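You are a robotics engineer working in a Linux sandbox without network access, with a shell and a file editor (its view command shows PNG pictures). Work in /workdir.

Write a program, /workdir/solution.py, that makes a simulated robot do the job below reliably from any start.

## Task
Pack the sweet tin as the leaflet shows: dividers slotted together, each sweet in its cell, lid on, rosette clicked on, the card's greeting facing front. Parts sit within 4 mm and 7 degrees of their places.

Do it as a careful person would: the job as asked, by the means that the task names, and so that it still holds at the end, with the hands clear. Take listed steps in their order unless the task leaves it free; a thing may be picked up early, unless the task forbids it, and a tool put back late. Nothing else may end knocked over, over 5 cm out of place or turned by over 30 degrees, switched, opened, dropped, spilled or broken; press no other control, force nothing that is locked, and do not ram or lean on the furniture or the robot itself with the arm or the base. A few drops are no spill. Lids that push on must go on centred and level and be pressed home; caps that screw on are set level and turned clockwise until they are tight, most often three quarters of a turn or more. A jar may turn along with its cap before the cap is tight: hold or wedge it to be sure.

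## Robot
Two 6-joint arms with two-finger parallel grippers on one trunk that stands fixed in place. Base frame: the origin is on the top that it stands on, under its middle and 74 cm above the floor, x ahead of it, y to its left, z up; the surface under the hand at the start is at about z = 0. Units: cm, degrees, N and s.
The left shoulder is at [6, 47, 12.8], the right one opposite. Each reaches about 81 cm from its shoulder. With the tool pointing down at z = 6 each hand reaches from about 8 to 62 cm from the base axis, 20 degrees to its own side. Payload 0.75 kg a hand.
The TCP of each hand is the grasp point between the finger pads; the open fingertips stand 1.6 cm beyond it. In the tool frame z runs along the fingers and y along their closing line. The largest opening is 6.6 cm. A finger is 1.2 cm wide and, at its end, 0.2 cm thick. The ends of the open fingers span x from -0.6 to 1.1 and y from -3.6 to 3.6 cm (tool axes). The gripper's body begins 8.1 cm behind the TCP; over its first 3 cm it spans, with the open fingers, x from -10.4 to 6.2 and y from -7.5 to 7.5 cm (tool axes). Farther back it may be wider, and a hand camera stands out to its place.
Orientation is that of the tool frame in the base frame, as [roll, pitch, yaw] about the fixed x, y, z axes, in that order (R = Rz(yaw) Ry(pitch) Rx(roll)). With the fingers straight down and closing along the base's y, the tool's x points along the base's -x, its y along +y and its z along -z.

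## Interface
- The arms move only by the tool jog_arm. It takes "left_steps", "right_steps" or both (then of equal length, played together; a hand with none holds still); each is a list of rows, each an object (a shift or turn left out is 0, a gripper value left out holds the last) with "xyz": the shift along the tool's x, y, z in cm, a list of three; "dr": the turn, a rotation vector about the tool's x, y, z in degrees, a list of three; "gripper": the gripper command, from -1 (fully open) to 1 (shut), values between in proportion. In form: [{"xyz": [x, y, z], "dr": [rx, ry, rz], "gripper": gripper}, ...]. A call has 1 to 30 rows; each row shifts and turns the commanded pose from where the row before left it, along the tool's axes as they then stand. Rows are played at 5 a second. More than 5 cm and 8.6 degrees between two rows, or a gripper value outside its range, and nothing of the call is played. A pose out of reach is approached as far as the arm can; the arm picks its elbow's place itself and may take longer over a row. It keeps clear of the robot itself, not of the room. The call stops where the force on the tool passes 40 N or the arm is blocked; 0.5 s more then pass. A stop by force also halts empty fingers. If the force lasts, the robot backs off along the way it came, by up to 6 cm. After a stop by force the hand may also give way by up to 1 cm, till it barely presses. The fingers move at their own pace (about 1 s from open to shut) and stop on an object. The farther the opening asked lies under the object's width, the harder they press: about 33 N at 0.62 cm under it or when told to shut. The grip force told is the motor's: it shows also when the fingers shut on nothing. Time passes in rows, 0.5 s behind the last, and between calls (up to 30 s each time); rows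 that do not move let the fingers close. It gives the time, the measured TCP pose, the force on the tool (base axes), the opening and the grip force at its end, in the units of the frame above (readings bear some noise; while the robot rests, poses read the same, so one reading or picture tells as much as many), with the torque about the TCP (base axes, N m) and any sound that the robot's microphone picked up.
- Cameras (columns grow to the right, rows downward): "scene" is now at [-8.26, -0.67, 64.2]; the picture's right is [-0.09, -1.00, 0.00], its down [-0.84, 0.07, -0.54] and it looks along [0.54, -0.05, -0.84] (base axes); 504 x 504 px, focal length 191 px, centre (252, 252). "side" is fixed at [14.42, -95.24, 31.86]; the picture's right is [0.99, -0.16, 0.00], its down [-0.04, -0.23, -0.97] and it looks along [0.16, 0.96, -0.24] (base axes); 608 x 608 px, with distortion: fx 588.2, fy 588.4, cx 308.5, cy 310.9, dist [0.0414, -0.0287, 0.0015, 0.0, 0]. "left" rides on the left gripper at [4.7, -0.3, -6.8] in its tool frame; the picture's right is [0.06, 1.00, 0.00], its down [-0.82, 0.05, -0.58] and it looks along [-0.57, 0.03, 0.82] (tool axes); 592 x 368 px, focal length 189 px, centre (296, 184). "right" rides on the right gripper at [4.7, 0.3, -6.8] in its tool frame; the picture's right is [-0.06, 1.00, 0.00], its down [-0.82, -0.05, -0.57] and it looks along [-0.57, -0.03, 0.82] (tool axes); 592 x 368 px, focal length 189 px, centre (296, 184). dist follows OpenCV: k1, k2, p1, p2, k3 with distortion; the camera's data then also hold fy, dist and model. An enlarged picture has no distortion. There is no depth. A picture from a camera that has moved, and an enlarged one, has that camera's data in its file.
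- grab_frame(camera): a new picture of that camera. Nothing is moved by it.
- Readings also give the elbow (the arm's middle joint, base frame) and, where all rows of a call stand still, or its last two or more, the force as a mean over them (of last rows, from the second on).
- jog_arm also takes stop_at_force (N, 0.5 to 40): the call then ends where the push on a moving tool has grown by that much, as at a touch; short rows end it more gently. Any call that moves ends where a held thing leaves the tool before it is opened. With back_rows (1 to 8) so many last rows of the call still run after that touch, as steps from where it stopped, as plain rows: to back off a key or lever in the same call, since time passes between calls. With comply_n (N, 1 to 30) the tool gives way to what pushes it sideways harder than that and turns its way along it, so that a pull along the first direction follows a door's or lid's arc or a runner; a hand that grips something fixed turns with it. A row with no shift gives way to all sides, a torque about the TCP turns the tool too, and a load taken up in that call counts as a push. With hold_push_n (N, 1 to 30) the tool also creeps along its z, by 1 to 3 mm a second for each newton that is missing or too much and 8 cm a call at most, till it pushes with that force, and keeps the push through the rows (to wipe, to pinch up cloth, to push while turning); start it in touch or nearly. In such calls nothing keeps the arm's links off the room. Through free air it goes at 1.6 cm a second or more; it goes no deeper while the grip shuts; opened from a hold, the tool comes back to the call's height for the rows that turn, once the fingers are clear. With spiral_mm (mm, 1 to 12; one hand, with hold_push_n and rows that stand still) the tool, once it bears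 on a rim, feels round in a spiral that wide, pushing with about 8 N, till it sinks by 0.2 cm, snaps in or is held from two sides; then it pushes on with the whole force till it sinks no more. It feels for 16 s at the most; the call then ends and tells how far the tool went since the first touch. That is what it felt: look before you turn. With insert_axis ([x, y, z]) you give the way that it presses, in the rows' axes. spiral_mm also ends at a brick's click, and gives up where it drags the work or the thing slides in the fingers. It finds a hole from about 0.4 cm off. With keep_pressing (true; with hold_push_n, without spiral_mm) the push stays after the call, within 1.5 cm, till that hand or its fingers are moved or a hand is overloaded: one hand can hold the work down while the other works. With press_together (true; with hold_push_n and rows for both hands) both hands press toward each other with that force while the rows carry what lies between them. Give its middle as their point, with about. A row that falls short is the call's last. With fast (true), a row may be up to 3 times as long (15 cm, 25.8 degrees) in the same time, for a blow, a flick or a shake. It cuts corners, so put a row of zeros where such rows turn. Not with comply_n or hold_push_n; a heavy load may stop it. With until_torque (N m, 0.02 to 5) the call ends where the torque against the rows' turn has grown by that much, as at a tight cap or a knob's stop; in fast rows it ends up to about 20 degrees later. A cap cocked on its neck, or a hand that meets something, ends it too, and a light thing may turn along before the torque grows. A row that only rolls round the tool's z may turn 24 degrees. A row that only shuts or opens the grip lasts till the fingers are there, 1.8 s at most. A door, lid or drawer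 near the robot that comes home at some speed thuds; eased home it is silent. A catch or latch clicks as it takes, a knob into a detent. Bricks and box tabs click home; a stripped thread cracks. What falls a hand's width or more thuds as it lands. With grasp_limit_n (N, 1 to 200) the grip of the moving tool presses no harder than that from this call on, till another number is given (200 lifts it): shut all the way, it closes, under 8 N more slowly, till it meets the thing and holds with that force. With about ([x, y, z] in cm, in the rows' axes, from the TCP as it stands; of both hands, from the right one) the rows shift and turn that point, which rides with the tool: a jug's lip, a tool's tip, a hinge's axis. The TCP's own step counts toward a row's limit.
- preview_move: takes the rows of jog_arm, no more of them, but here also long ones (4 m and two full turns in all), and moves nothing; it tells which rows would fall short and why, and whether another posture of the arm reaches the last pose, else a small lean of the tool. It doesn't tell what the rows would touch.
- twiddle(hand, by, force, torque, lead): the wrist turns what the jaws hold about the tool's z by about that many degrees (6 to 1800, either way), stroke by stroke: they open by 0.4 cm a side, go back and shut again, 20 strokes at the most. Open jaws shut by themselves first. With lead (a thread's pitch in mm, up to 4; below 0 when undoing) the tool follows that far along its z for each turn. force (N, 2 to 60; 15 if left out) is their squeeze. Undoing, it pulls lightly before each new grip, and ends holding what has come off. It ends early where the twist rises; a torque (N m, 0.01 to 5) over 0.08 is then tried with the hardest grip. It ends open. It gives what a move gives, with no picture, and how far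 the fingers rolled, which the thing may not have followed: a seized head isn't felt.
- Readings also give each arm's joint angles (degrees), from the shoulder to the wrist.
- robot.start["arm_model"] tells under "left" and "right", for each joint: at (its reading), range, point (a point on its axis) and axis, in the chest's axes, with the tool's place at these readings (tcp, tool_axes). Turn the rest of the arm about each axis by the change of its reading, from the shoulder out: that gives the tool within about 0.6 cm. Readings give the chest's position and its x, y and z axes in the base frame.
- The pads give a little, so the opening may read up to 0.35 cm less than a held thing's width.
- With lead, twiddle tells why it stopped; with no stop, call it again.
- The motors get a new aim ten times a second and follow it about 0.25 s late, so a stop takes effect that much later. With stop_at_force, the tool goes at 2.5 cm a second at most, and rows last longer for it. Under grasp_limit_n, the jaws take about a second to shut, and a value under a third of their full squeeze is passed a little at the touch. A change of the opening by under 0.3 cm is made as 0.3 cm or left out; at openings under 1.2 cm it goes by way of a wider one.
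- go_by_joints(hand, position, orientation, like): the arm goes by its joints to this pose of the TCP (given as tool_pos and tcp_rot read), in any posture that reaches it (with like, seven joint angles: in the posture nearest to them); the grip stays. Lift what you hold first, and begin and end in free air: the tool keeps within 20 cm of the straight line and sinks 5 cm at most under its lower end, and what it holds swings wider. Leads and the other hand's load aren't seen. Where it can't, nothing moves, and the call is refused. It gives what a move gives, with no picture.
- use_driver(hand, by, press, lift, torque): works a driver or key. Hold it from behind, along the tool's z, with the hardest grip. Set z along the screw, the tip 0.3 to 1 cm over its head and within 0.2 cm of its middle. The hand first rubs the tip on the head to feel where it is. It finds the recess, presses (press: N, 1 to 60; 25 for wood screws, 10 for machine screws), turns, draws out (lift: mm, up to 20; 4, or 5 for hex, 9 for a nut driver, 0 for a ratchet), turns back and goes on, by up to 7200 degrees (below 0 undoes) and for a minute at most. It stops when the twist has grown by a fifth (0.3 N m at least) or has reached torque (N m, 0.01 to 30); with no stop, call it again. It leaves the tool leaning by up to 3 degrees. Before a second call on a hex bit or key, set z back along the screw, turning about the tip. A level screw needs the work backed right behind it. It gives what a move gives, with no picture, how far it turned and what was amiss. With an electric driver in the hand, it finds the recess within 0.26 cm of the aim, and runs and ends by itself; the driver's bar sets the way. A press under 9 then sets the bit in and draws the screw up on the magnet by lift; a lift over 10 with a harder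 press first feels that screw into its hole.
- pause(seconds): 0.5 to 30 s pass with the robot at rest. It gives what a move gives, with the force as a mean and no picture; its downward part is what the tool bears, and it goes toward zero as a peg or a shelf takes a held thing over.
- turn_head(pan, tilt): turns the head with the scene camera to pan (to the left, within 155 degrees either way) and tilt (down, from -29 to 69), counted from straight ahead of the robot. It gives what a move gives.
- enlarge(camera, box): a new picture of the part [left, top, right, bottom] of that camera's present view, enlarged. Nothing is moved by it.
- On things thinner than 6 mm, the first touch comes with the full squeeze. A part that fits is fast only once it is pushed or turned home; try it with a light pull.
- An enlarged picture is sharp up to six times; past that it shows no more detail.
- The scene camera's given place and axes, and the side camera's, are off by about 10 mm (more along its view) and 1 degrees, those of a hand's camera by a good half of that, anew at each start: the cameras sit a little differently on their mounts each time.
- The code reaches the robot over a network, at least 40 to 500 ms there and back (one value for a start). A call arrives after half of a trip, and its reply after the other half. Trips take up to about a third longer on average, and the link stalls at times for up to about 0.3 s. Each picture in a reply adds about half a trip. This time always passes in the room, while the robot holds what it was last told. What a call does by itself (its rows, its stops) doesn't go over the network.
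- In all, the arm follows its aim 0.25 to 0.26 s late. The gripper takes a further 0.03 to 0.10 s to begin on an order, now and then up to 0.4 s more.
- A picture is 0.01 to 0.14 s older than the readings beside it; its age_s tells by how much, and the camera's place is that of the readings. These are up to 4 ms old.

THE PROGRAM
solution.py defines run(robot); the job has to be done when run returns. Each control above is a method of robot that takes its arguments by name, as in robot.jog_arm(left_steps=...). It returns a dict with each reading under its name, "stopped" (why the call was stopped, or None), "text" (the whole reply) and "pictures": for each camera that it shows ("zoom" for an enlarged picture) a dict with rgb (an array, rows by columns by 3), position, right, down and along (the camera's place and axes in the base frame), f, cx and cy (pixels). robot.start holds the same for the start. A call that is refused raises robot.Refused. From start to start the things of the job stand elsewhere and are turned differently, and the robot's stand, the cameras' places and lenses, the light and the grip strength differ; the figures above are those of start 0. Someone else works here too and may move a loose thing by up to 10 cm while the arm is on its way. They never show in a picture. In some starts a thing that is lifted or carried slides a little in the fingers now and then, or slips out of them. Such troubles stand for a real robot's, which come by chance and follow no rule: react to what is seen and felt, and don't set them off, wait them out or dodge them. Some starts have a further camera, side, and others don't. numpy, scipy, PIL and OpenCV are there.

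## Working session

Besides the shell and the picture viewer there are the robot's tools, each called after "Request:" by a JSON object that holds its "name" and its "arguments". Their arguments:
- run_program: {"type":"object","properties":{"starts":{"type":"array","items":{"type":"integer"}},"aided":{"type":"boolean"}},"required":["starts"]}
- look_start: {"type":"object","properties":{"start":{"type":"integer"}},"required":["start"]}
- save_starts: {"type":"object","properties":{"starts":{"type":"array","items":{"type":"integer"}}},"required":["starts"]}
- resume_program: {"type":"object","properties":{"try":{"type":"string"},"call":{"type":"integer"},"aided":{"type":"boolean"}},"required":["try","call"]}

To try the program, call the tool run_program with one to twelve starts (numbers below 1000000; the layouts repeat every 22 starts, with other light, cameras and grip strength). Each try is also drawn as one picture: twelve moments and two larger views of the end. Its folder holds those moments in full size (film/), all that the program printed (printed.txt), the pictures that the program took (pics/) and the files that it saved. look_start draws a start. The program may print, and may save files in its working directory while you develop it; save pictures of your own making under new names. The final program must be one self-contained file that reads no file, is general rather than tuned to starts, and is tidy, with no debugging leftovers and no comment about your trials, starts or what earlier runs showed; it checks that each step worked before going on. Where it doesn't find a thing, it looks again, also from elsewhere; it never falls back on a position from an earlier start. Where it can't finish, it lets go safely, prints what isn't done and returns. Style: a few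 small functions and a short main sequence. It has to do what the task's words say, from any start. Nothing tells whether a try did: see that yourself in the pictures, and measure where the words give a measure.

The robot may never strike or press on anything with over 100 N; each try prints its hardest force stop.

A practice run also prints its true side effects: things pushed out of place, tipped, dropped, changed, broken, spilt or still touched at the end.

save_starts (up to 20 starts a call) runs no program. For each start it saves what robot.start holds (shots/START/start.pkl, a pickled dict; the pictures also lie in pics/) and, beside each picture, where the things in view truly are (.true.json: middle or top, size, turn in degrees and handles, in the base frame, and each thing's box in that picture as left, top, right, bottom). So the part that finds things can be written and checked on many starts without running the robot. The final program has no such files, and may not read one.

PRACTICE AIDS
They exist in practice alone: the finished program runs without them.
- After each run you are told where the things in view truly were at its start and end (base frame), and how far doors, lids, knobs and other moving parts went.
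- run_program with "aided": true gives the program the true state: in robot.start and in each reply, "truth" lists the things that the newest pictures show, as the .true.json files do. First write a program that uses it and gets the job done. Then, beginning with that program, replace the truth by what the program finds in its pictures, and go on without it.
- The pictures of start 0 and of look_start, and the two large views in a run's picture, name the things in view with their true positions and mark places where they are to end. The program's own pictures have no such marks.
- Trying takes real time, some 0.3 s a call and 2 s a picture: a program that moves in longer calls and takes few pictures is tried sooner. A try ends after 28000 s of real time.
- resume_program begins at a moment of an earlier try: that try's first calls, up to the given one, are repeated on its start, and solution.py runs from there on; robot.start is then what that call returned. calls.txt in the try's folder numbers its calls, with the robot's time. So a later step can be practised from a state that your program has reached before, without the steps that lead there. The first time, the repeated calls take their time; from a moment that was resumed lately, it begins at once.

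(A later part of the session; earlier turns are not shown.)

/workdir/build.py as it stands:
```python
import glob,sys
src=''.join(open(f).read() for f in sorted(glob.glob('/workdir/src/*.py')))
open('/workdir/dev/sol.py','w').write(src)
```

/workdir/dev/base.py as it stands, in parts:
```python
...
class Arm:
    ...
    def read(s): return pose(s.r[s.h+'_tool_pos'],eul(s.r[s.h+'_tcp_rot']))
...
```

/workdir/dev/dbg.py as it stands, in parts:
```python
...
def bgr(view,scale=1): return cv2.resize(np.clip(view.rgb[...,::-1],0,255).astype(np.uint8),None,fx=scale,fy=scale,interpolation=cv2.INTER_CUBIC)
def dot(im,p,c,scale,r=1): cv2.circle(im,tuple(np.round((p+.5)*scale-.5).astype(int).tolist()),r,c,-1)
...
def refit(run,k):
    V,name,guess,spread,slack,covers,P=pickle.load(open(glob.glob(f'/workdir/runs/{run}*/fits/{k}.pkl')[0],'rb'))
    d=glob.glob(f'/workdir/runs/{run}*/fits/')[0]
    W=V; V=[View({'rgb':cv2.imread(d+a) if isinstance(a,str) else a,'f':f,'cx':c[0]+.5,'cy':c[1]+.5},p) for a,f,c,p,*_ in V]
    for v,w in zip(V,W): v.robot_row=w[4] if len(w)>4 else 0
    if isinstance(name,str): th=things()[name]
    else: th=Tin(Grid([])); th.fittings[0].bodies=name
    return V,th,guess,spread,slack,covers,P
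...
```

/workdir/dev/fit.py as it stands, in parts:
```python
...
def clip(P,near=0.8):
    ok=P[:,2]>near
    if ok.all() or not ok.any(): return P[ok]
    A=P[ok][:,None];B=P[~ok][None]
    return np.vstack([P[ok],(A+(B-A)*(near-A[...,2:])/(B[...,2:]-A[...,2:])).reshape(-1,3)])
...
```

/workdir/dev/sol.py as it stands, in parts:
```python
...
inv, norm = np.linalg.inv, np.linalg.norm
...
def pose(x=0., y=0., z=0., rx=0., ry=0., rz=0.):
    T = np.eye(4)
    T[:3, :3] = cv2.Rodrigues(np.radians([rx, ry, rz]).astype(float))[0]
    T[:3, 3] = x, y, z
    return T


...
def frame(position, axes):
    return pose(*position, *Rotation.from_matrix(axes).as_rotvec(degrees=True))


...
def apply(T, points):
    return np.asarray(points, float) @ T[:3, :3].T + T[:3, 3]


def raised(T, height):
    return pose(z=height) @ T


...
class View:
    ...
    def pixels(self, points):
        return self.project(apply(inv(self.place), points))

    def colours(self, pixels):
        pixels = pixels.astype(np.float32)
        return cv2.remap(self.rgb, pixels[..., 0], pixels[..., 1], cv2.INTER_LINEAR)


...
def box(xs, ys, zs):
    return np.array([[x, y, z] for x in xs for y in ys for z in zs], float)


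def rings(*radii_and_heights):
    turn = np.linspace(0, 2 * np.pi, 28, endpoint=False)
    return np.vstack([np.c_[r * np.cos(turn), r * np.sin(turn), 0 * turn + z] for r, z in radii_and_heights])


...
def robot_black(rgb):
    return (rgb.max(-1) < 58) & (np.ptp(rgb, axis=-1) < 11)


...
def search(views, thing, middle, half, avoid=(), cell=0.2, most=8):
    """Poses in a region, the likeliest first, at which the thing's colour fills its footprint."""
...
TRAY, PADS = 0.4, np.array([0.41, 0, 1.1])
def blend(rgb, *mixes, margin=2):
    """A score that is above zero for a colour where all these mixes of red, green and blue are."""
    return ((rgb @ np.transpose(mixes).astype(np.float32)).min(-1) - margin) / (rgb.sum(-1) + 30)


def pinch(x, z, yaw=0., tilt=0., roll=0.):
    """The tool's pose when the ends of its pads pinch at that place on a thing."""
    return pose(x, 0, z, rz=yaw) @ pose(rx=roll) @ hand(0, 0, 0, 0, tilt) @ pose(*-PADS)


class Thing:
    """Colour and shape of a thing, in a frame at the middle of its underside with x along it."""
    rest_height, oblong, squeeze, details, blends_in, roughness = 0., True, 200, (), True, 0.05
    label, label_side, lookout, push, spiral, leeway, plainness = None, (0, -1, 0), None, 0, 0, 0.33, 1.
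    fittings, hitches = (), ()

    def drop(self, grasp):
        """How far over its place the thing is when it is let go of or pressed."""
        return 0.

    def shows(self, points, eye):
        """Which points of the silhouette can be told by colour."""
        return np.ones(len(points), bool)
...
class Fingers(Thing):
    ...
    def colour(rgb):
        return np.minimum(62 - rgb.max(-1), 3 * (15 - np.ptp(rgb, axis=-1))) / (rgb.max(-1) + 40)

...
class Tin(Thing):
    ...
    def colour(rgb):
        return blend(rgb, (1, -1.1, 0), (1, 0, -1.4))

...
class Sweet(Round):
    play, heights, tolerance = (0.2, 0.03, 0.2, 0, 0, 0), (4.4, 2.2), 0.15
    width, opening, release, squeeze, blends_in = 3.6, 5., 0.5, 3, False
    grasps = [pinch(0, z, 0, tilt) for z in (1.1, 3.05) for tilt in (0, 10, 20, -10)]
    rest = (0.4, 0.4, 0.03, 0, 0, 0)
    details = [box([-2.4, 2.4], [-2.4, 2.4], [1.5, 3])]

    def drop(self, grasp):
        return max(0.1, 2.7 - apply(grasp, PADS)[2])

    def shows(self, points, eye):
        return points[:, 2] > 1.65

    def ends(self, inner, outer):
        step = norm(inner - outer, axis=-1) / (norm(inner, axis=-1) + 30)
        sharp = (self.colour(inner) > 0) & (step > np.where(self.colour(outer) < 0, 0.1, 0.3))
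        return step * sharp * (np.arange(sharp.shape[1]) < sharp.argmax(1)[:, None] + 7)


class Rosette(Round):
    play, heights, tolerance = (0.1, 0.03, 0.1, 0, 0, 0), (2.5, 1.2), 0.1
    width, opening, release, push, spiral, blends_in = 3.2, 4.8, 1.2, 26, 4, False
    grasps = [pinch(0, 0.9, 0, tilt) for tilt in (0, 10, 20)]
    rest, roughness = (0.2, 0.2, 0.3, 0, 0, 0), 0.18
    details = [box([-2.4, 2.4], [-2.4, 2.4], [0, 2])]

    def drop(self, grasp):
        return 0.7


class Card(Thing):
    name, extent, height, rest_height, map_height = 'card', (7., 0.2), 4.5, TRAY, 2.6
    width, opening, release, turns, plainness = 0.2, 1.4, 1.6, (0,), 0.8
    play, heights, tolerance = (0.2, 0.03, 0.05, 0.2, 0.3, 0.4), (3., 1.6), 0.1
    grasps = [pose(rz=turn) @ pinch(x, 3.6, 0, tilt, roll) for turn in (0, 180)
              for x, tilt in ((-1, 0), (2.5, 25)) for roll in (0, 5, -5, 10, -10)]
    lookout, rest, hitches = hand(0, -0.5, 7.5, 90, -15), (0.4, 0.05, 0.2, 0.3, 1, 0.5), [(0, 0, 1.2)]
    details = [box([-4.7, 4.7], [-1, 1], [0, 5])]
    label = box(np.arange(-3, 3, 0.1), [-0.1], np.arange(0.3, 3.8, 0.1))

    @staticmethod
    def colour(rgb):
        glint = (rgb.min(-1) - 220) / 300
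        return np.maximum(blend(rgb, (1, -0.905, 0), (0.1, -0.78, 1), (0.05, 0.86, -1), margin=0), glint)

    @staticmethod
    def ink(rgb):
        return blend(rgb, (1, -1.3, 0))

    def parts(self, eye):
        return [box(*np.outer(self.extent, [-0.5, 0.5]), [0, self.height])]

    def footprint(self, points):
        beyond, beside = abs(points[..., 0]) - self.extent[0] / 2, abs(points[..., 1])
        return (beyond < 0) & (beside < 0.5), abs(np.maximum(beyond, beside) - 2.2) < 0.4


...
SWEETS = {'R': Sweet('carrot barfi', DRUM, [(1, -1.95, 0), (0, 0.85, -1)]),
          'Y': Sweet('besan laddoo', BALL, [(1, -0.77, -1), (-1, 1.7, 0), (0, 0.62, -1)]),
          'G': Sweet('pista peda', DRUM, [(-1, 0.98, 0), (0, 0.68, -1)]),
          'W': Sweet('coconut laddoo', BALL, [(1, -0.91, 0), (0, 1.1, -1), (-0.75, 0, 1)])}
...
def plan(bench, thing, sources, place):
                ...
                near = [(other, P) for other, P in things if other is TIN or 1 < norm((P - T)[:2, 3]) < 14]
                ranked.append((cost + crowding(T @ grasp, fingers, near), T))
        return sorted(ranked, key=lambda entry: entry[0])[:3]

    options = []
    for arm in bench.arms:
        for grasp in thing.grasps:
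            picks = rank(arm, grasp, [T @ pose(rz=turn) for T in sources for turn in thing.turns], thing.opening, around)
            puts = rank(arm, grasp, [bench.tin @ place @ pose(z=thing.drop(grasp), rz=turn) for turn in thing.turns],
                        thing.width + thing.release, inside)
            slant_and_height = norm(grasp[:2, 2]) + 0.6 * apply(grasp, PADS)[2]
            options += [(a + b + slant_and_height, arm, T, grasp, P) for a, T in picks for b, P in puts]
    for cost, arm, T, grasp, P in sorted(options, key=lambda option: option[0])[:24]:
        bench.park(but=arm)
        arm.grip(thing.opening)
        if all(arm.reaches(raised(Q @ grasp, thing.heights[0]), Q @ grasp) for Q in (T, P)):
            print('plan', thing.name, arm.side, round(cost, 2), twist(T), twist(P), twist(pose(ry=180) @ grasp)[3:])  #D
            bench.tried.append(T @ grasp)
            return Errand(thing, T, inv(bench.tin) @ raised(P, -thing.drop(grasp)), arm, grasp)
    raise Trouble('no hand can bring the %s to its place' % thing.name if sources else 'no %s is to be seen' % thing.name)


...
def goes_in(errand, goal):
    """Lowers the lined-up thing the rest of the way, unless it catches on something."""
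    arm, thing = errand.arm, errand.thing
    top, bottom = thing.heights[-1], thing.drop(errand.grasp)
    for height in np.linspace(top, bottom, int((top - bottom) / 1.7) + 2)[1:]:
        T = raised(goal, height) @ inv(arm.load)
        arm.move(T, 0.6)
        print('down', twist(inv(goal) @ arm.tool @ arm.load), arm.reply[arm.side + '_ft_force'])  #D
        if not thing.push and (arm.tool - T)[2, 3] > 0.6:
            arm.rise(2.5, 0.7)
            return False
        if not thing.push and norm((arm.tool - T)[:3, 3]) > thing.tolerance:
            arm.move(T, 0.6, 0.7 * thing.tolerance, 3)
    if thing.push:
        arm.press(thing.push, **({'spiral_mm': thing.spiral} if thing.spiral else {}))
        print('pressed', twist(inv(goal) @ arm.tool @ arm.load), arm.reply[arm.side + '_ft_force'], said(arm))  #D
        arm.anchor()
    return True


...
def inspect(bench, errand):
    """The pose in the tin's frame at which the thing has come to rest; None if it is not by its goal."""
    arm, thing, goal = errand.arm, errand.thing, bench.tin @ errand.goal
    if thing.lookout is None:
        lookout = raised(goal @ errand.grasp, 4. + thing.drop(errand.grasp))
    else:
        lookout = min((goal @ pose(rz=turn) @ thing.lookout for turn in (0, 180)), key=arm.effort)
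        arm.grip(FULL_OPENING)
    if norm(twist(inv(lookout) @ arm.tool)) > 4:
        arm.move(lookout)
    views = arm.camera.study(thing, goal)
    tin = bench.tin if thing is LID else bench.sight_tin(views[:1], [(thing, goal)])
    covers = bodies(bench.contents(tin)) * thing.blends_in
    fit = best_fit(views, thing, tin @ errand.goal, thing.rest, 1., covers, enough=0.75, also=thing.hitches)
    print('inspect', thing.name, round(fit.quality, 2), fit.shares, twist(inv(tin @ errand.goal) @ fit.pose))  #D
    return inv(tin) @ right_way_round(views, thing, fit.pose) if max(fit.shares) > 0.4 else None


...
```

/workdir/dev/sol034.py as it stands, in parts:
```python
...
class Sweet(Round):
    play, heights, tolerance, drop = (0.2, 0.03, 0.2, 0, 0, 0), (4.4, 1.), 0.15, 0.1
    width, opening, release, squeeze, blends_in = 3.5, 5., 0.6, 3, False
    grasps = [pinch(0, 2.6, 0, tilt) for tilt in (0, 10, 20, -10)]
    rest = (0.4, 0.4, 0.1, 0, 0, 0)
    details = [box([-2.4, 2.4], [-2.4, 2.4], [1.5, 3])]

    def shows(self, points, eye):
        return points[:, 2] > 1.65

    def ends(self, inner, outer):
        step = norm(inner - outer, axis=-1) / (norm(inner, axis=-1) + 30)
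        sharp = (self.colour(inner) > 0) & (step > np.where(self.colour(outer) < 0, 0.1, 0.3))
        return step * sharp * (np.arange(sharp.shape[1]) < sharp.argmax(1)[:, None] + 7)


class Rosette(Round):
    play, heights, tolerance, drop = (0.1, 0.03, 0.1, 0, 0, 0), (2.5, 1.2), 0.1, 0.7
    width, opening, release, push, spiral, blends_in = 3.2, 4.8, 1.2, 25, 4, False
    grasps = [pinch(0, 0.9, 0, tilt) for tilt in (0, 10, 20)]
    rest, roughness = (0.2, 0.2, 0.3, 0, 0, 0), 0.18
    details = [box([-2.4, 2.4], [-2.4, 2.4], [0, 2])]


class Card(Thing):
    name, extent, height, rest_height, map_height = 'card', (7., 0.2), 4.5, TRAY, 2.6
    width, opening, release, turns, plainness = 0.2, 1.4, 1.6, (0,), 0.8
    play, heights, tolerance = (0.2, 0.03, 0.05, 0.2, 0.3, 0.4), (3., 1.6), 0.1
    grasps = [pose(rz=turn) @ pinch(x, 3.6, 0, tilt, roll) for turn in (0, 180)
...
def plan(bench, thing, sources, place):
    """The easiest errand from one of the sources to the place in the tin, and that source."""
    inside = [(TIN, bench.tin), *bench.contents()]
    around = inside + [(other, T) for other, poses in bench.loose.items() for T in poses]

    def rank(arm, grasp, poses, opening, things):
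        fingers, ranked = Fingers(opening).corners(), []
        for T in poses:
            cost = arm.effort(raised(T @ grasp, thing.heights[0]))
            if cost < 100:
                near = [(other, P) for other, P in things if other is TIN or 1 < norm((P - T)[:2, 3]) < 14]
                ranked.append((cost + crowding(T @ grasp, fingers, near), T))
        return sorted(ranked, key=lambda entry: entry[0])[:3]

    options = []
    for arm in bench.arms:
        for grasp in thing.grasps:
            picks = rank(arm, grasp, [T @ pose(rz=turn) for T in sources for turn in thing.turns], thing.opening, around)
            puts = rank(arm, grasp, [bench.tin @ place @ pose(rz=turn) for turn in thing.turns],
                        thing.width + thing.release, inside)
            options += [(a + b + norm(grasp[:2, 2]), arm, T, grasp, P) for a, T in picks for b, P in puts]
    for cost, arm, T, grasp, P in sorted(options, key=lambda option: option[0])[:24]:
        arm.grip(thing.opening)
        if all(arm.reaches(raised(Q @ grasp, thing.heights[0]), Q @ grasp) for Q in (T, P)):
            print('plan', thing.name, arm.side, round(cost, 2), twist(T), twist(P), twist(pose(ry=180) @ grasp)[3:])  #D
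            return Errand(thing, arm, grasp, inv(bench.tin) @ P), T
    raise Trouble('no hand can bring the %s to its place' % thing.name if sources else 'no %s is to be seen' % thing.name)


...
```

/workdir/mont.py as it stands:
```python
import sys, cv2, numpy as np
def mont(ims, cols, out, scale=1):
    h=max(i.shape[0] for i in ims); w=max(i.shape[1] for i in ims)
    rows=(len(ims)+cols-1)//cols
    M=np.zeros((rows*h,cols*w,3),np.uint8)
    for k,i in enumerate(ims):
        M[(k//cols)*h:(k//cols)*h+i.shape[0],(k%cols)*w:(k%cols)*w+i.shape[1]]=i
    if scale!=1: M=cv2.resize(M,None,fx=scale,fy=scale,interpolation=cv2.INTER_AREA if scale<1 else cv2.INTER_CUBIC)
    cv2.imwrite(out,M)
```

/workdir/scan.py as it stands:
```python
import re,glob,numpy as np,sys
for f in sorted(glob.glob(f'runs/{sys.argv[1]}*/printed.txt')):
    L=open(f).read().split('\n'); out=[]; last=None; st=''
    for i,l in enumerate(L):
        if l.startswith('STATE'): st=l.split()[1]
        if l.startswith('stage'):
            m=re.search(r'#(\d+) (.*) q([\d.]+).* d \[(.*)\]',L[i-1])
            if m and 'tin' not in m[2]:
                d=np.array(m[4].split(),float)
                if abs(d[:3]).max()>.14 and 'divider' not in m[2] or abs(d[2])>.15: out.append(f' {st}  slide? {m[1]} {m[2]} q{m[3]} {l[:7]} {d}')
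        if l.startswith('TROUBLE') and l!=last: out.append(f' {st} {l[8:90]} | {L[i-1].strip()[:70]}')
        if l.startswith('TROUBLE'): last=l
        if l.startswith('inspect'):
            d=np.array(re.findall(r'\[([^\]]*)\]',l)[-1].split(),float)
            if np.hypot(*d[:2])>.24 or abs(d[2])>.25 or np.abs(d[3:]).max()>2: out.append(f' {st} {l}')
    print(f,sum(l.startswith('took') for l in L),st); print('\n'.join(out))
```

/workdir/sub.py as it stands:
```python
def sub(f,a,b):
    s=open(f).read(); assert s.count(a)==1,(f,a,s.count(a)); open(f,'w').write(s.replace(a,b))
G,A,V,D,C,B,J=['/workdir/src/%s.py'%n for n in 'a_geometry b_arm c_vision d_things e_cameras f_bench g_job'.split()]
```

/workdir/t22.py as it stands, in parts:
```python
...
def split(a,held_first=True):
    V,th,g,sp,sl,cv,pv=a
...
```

View /workdir/v/a.png

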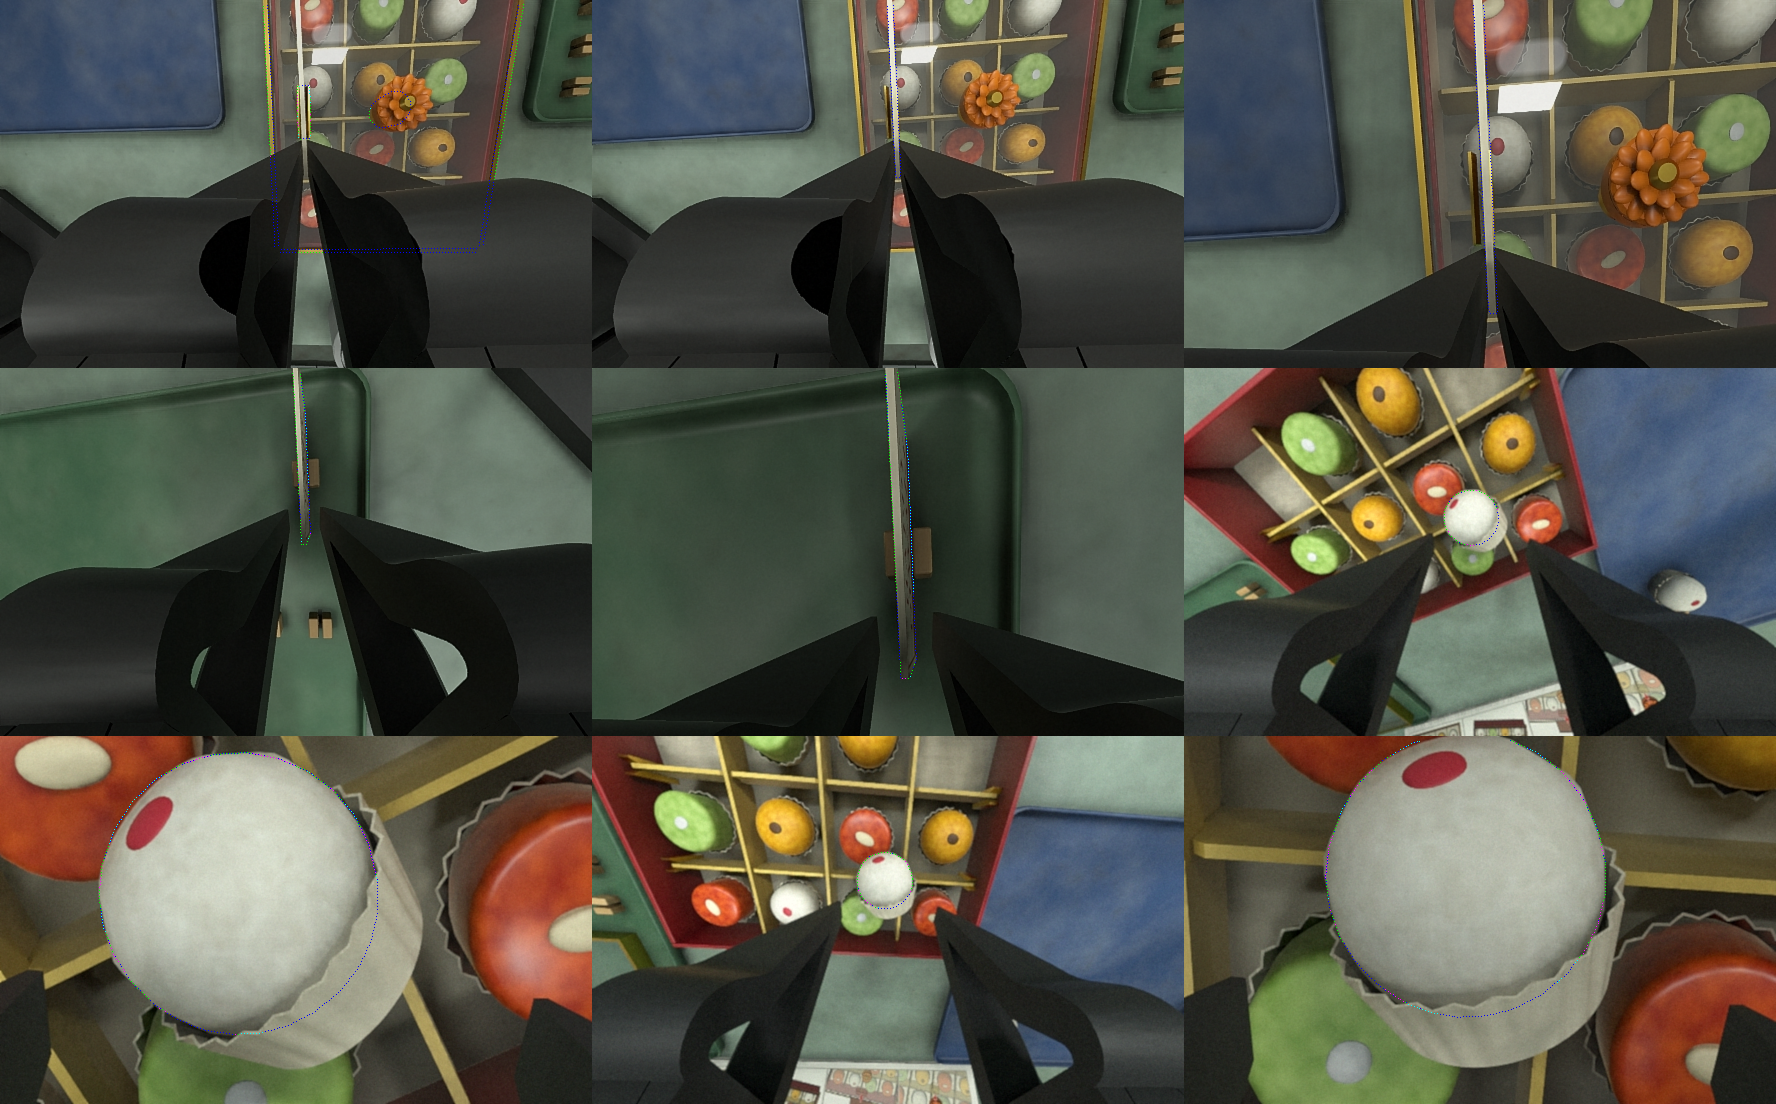

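```bash
cd /workdir
python - <<'E'
import sys; sys.path.insert(0,'/workdir/dev')
from dbg import *
import re
ims=[]
for run in ('035_start22','035_start35','035_start40','036_start25','036_start1','036_start0'):
    L=open(f'runs/{run}/printed.txt').read().split('\n')
    ks=[int(re.search(r'#(\d+)',L[i-1])[1]) for i,l in enumerate(L) if l.startswith('inspect coconut')][:1]
    if run=='036_start0': ks=[401]
    for k in ks:
        v=refit(run,k)[0][1]; rgb=cv2.GaussianBlur(v.rgb,(0,0),1.5)
        bg=rgb[...,2]/(rgb[...,1]+1); rg=rgb[...,0]/(rgb[...,1]+1)
        m=cv2.applyColorMap(np.clip((bg-0.8)/0.2*255,0,255).astype(np.uint8),cv2.COLORMAP_JET)
        ims+= [cv2.resize(bgr(v),None,fx=.6,fy=.6),cv2.resize(m,None,fx=.6,fy=.6)]
mont(ims,4,'v/a.png')
E
```

```text
(no output)
```

View /workdir/v/a.png

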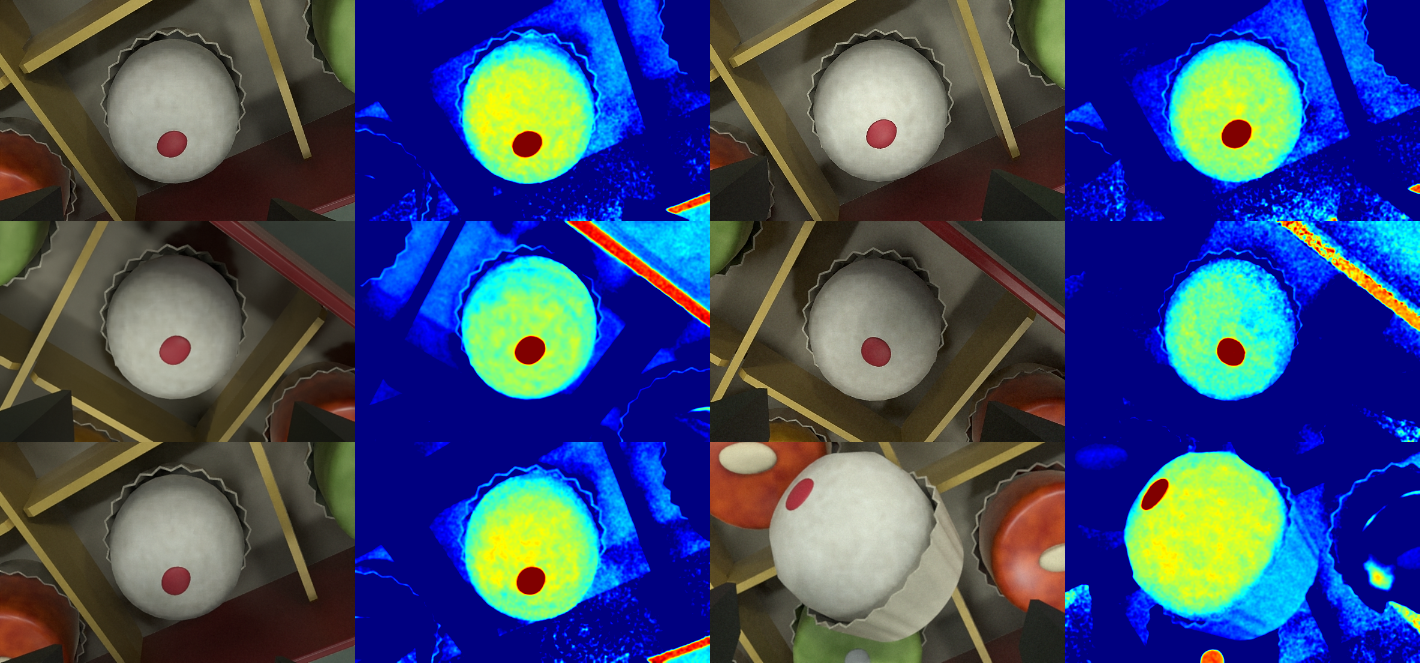

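```bash
cd /workdir; python - <<'E'
from sub import *
sub(D,"""    play, heights, tolerance = (0.2, 0.03, 0.2, 0, 0, 0), (4.4, 2.2), 0.15
    width, opening, release, squeeze, blends_in = 3.6, 5., 0.5, 3, False
    grasps = [pinch(0, z, 0, tilt) for z in (1.1, 3.05) for tilt in (0, 10, 20, -10)]
    rest = (0.4, 0.4, 0.03, 0, 0, 0)
    details = [box([-2.4, 2.4], [-2.4, 2.4], [1.5, 3])]

    def drop(self, grasp):
        return max(0.1, 2.7 - apply(grasp, PADS)[2])
""","""    play, heights, tolerance, drop = (0.2, 0.03, 0.2, 0, 0, 0), (4.4, 1.), 0.15, 0.1
    width, opening, release, squeeze, blends_in = 3.5, 5., 0.6, 3, False
    grasps = [pinch(0, z, 0, tilt) for z in (2.6, 3.05) for tilt in (0, 10, 20, -10)]
    rest, middle, cup = (0.4, 0.4, 0.03, 0, 0, 0), 1.75, [(0, 0.1), (1.5, 0.1), (1.88, 1.3)]
    details = [box([-2.4, 2.4], [-2.4, 2.4], [1.5, 3])]

    @staticmethod
    def paper(rgb):
        return blend(rgb, (1, -0.94, 0), (-1, 1.2, 0), (0, 0.878, -1), (0, -0.72, 1), margin=0)

    def skin(self):
        \"\"\"Points all over the sweet, from its middle; their normals times their areas; and their
        kinds: 0 for the sweet itself, 1 for the garnish on top and 2 for the paper cup.\"\"\"
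        line = np.vstack([self.cup, self.profile[self.profile[:, 1] > 1.3], [(0, self.height)]])
        run = np.r_[0, np.cumsum(norm(np.diff(line, axis=0), axis=1))]
        line = np.stack([np.interp(np.linspace(0, run[-1], 22), run, column) for column in line.T], 1)
        middles, steps = (line[1:] + line[:-1]) / 2, np.diff(line, axis=0)
        points = rings(*middles, count=16)
        normals = rings(*steps[:, ::-1] * [1, -1] * middles[:, :1] * 2 * np.pi / 16, count=16)
        kinds = np.where(middles[:, 1] < 1.35, 2, middles[:, 0] < 0.35).repeat(16)
        return points - [0, 0, self.middle], normals, kinds

    def stands(self, view, T):
        \"\"\"Whether the garnish shows where the top of an upright sweet at T would be.\"\"\"
        top = apply(T, rings((0.1, self.height), (0.2, self.height)))
        return np.mean(self.colour(view.colours(view.pixels(top[None]))) > 0) < 0.6
""")
sub(D,"""    def drop(self, grasp):
        \"\"\"How far over its place the thing is when it is let go of or pressed.\"\"\"
        return 0.

""","")
sub(D,"fittings, hitches = (), ()","fittings, hitches, drop = (), (), 0.")
sub(D,"""
    def drop(self, grasp):
        return 0.7
""","")
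sub(D,"play, heights, tolerance = (0.1, 0.03, 0.1, 0, 0, 0), (2.5, 1.2), 0.1\n","play, heights, tolerance, drop = (0.1, 0.03, 0.1, 0, 0, 0), (2.5, 1.2), 0.1, 0.7\n")
sub(D,"play, heights, tolerance = (0.2, 0.03, 0.05, 0.2, 0.3, 0.4), (3., 1.6), 0.1\n","play, heights, tolerance, drop = (0.2, 0.03, 0.05, 0.2, 0.3, 0.4), (3., 1.6), 0.1, 0.15\n")
sub(B,"pose(z=thing.drop(grasp), rz=turn)","pose(rz=turn)")
sub(B,"inv(bench.tin) @ raised(P, -thing.drop(grasp))","inv(bench.tin) @ P")
sub(B,"thing.heights[-1], thing.drop(errand.grasp)","thing.heights[-1], thing.drop")
sub(B,"4. + thing.drop(errand.grasp))","4.)")
sub(B,"0.6 * apply(grasp, PADS)[2]","2 * apply(grasp, PADS)[2]")
sub(V,"""def rings(*radii_and_heights):
    turn = np.linspace(0, 2 * np.pi, 28, endpoint=False)""","""def rings(*radii_and_heights, count=28):
    turn = np.linspace(0, 2 * np.pi, count, endpoint=False)""")
open(V,'a').write('''

def lie(views, sweet, near):
    """How a sweet lies whose middle is about at near: the pose of that middle, with z along the sweet's
    axis, and the area (cm2) by which its colours then agree with the pictures."""
    (points, normals, kinds), random = sweet.skin(), np.random.default_rng(0)
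    middles, axes = near + random.normal(size=(2400, 3)) * [0.8, 0.8, 1.2], random.normal(size=(2400, 3))
    for noise in np.geomspace(0.6, 0.04, 12):
        axes /= norm(axes, axis=1)[:, None]
        angles = np.c_[np.arctan2(axes[:, 1], axes[:, 0]), np.arccos(axes[:, 2])]
        turns, score = Rotation.from_euler('ZY', angles).as_matrix(), 0
        spots, facing = middles[:, None] + points @ turns.transpose(0, 2, 1), normals @ turns.transpose(0, 2, 1)
        for view in views:
            rays, rgb = view.place[:3, 3] - spots, view.colours(view.pixels(spots))
            areas = np.maximum((rays * facing).sum(-1), 0) / norm(rays, axis=-1) * ~robot_black(rgb)
            paper = np.clip(200 * sweet.paper(rgb), -1, 1)
            own = np.minimum(np.clip(200 * sweet.colour(rgb), -1, 1), -paper)
            score += (areas * np.choose(kinds, [own, -3 * own, 0.4 * paper])).sum(1) / len(views)
        best = np.argsort(-score)[:60]
        found = frame(middles[best[0]], turns[best[0]]), score[best[0]]
        middles, axes = (a[best].repeat(12, 0) + noise * random.normal(size=(720, 3)) for a in (middles, axes))
    return found
''')
E
python build.py; cat >> dev/dbg.py <<'E'
def draw_lie(v,th,T,scale=1):
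    im=bgr(v,scale); P,N,K=th.skin(); W=apply(T,P); vis=((v.place[:3,3]-W)*(N@T[:3,:3].T)).sum(1)>0
    for p,k in zip(v.pixels(W[vis]),K[vis]): dot(im,p,[(255,0,0),(0,255,255),(255,0,255)][k],scale,1)
    return im
def tip(T): return np.degrees(np.arccos(T[2,2])).round(0), np.degrees(np.arctan2(T[1,2],T[0,2])).round(0)
E
python - <<'E'
import sys; sys.path.insert(0,'/workdir/dev')
from dbg import *
import time,re
L=open('runs/036_start0/printed.txt').read().split('\n')
ks=[int(re.search(r'#(\d+)',L[i-1])[1]) for i,l in enumerate(L) if 'coconut laddoo is not where' in l and l.startswith('TROUBLE')]
print(ks)
V=[refit('036_start0',k)[0][0] for k in ks]; Z=[refit('036_start0',k)[0][1] for k in ks]
th=SWEETS['W']; ims=[]
for VV in (V[:3],V[2:5],V[-1:],Z[:3]):
    t=time.time(); T,s=lie(VV,th,np.array([23.4,3,3.7])); print(T[:3,3],tip(T),s,time.time()-t)
for v in Z: ims.append(draw_lie(v,th,T))
mont(ims,3,'v/a.png')
E
```

```text
[401, 433, 465, 497, 529, 571]
[23.94  2.21 -0.23] (np.float64(60.0), np.float64(-176.0)) 7.28986748893264 4.106922149658203
[22.41  2.8   4.36] (np.float64(65.0), np.float64(-164.0)) 7.596335804830607 4.030089378356934
[19.73  4.25  1.64] (np.float64(35.0), np.float64(-169.0)) 7.276793786906634 1.4366331100463867
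[23.66  2.75 -1.82] (np.float64(45.0), np.float64(-129.0)) 7.3576680685368245 4.0742340087890625
```

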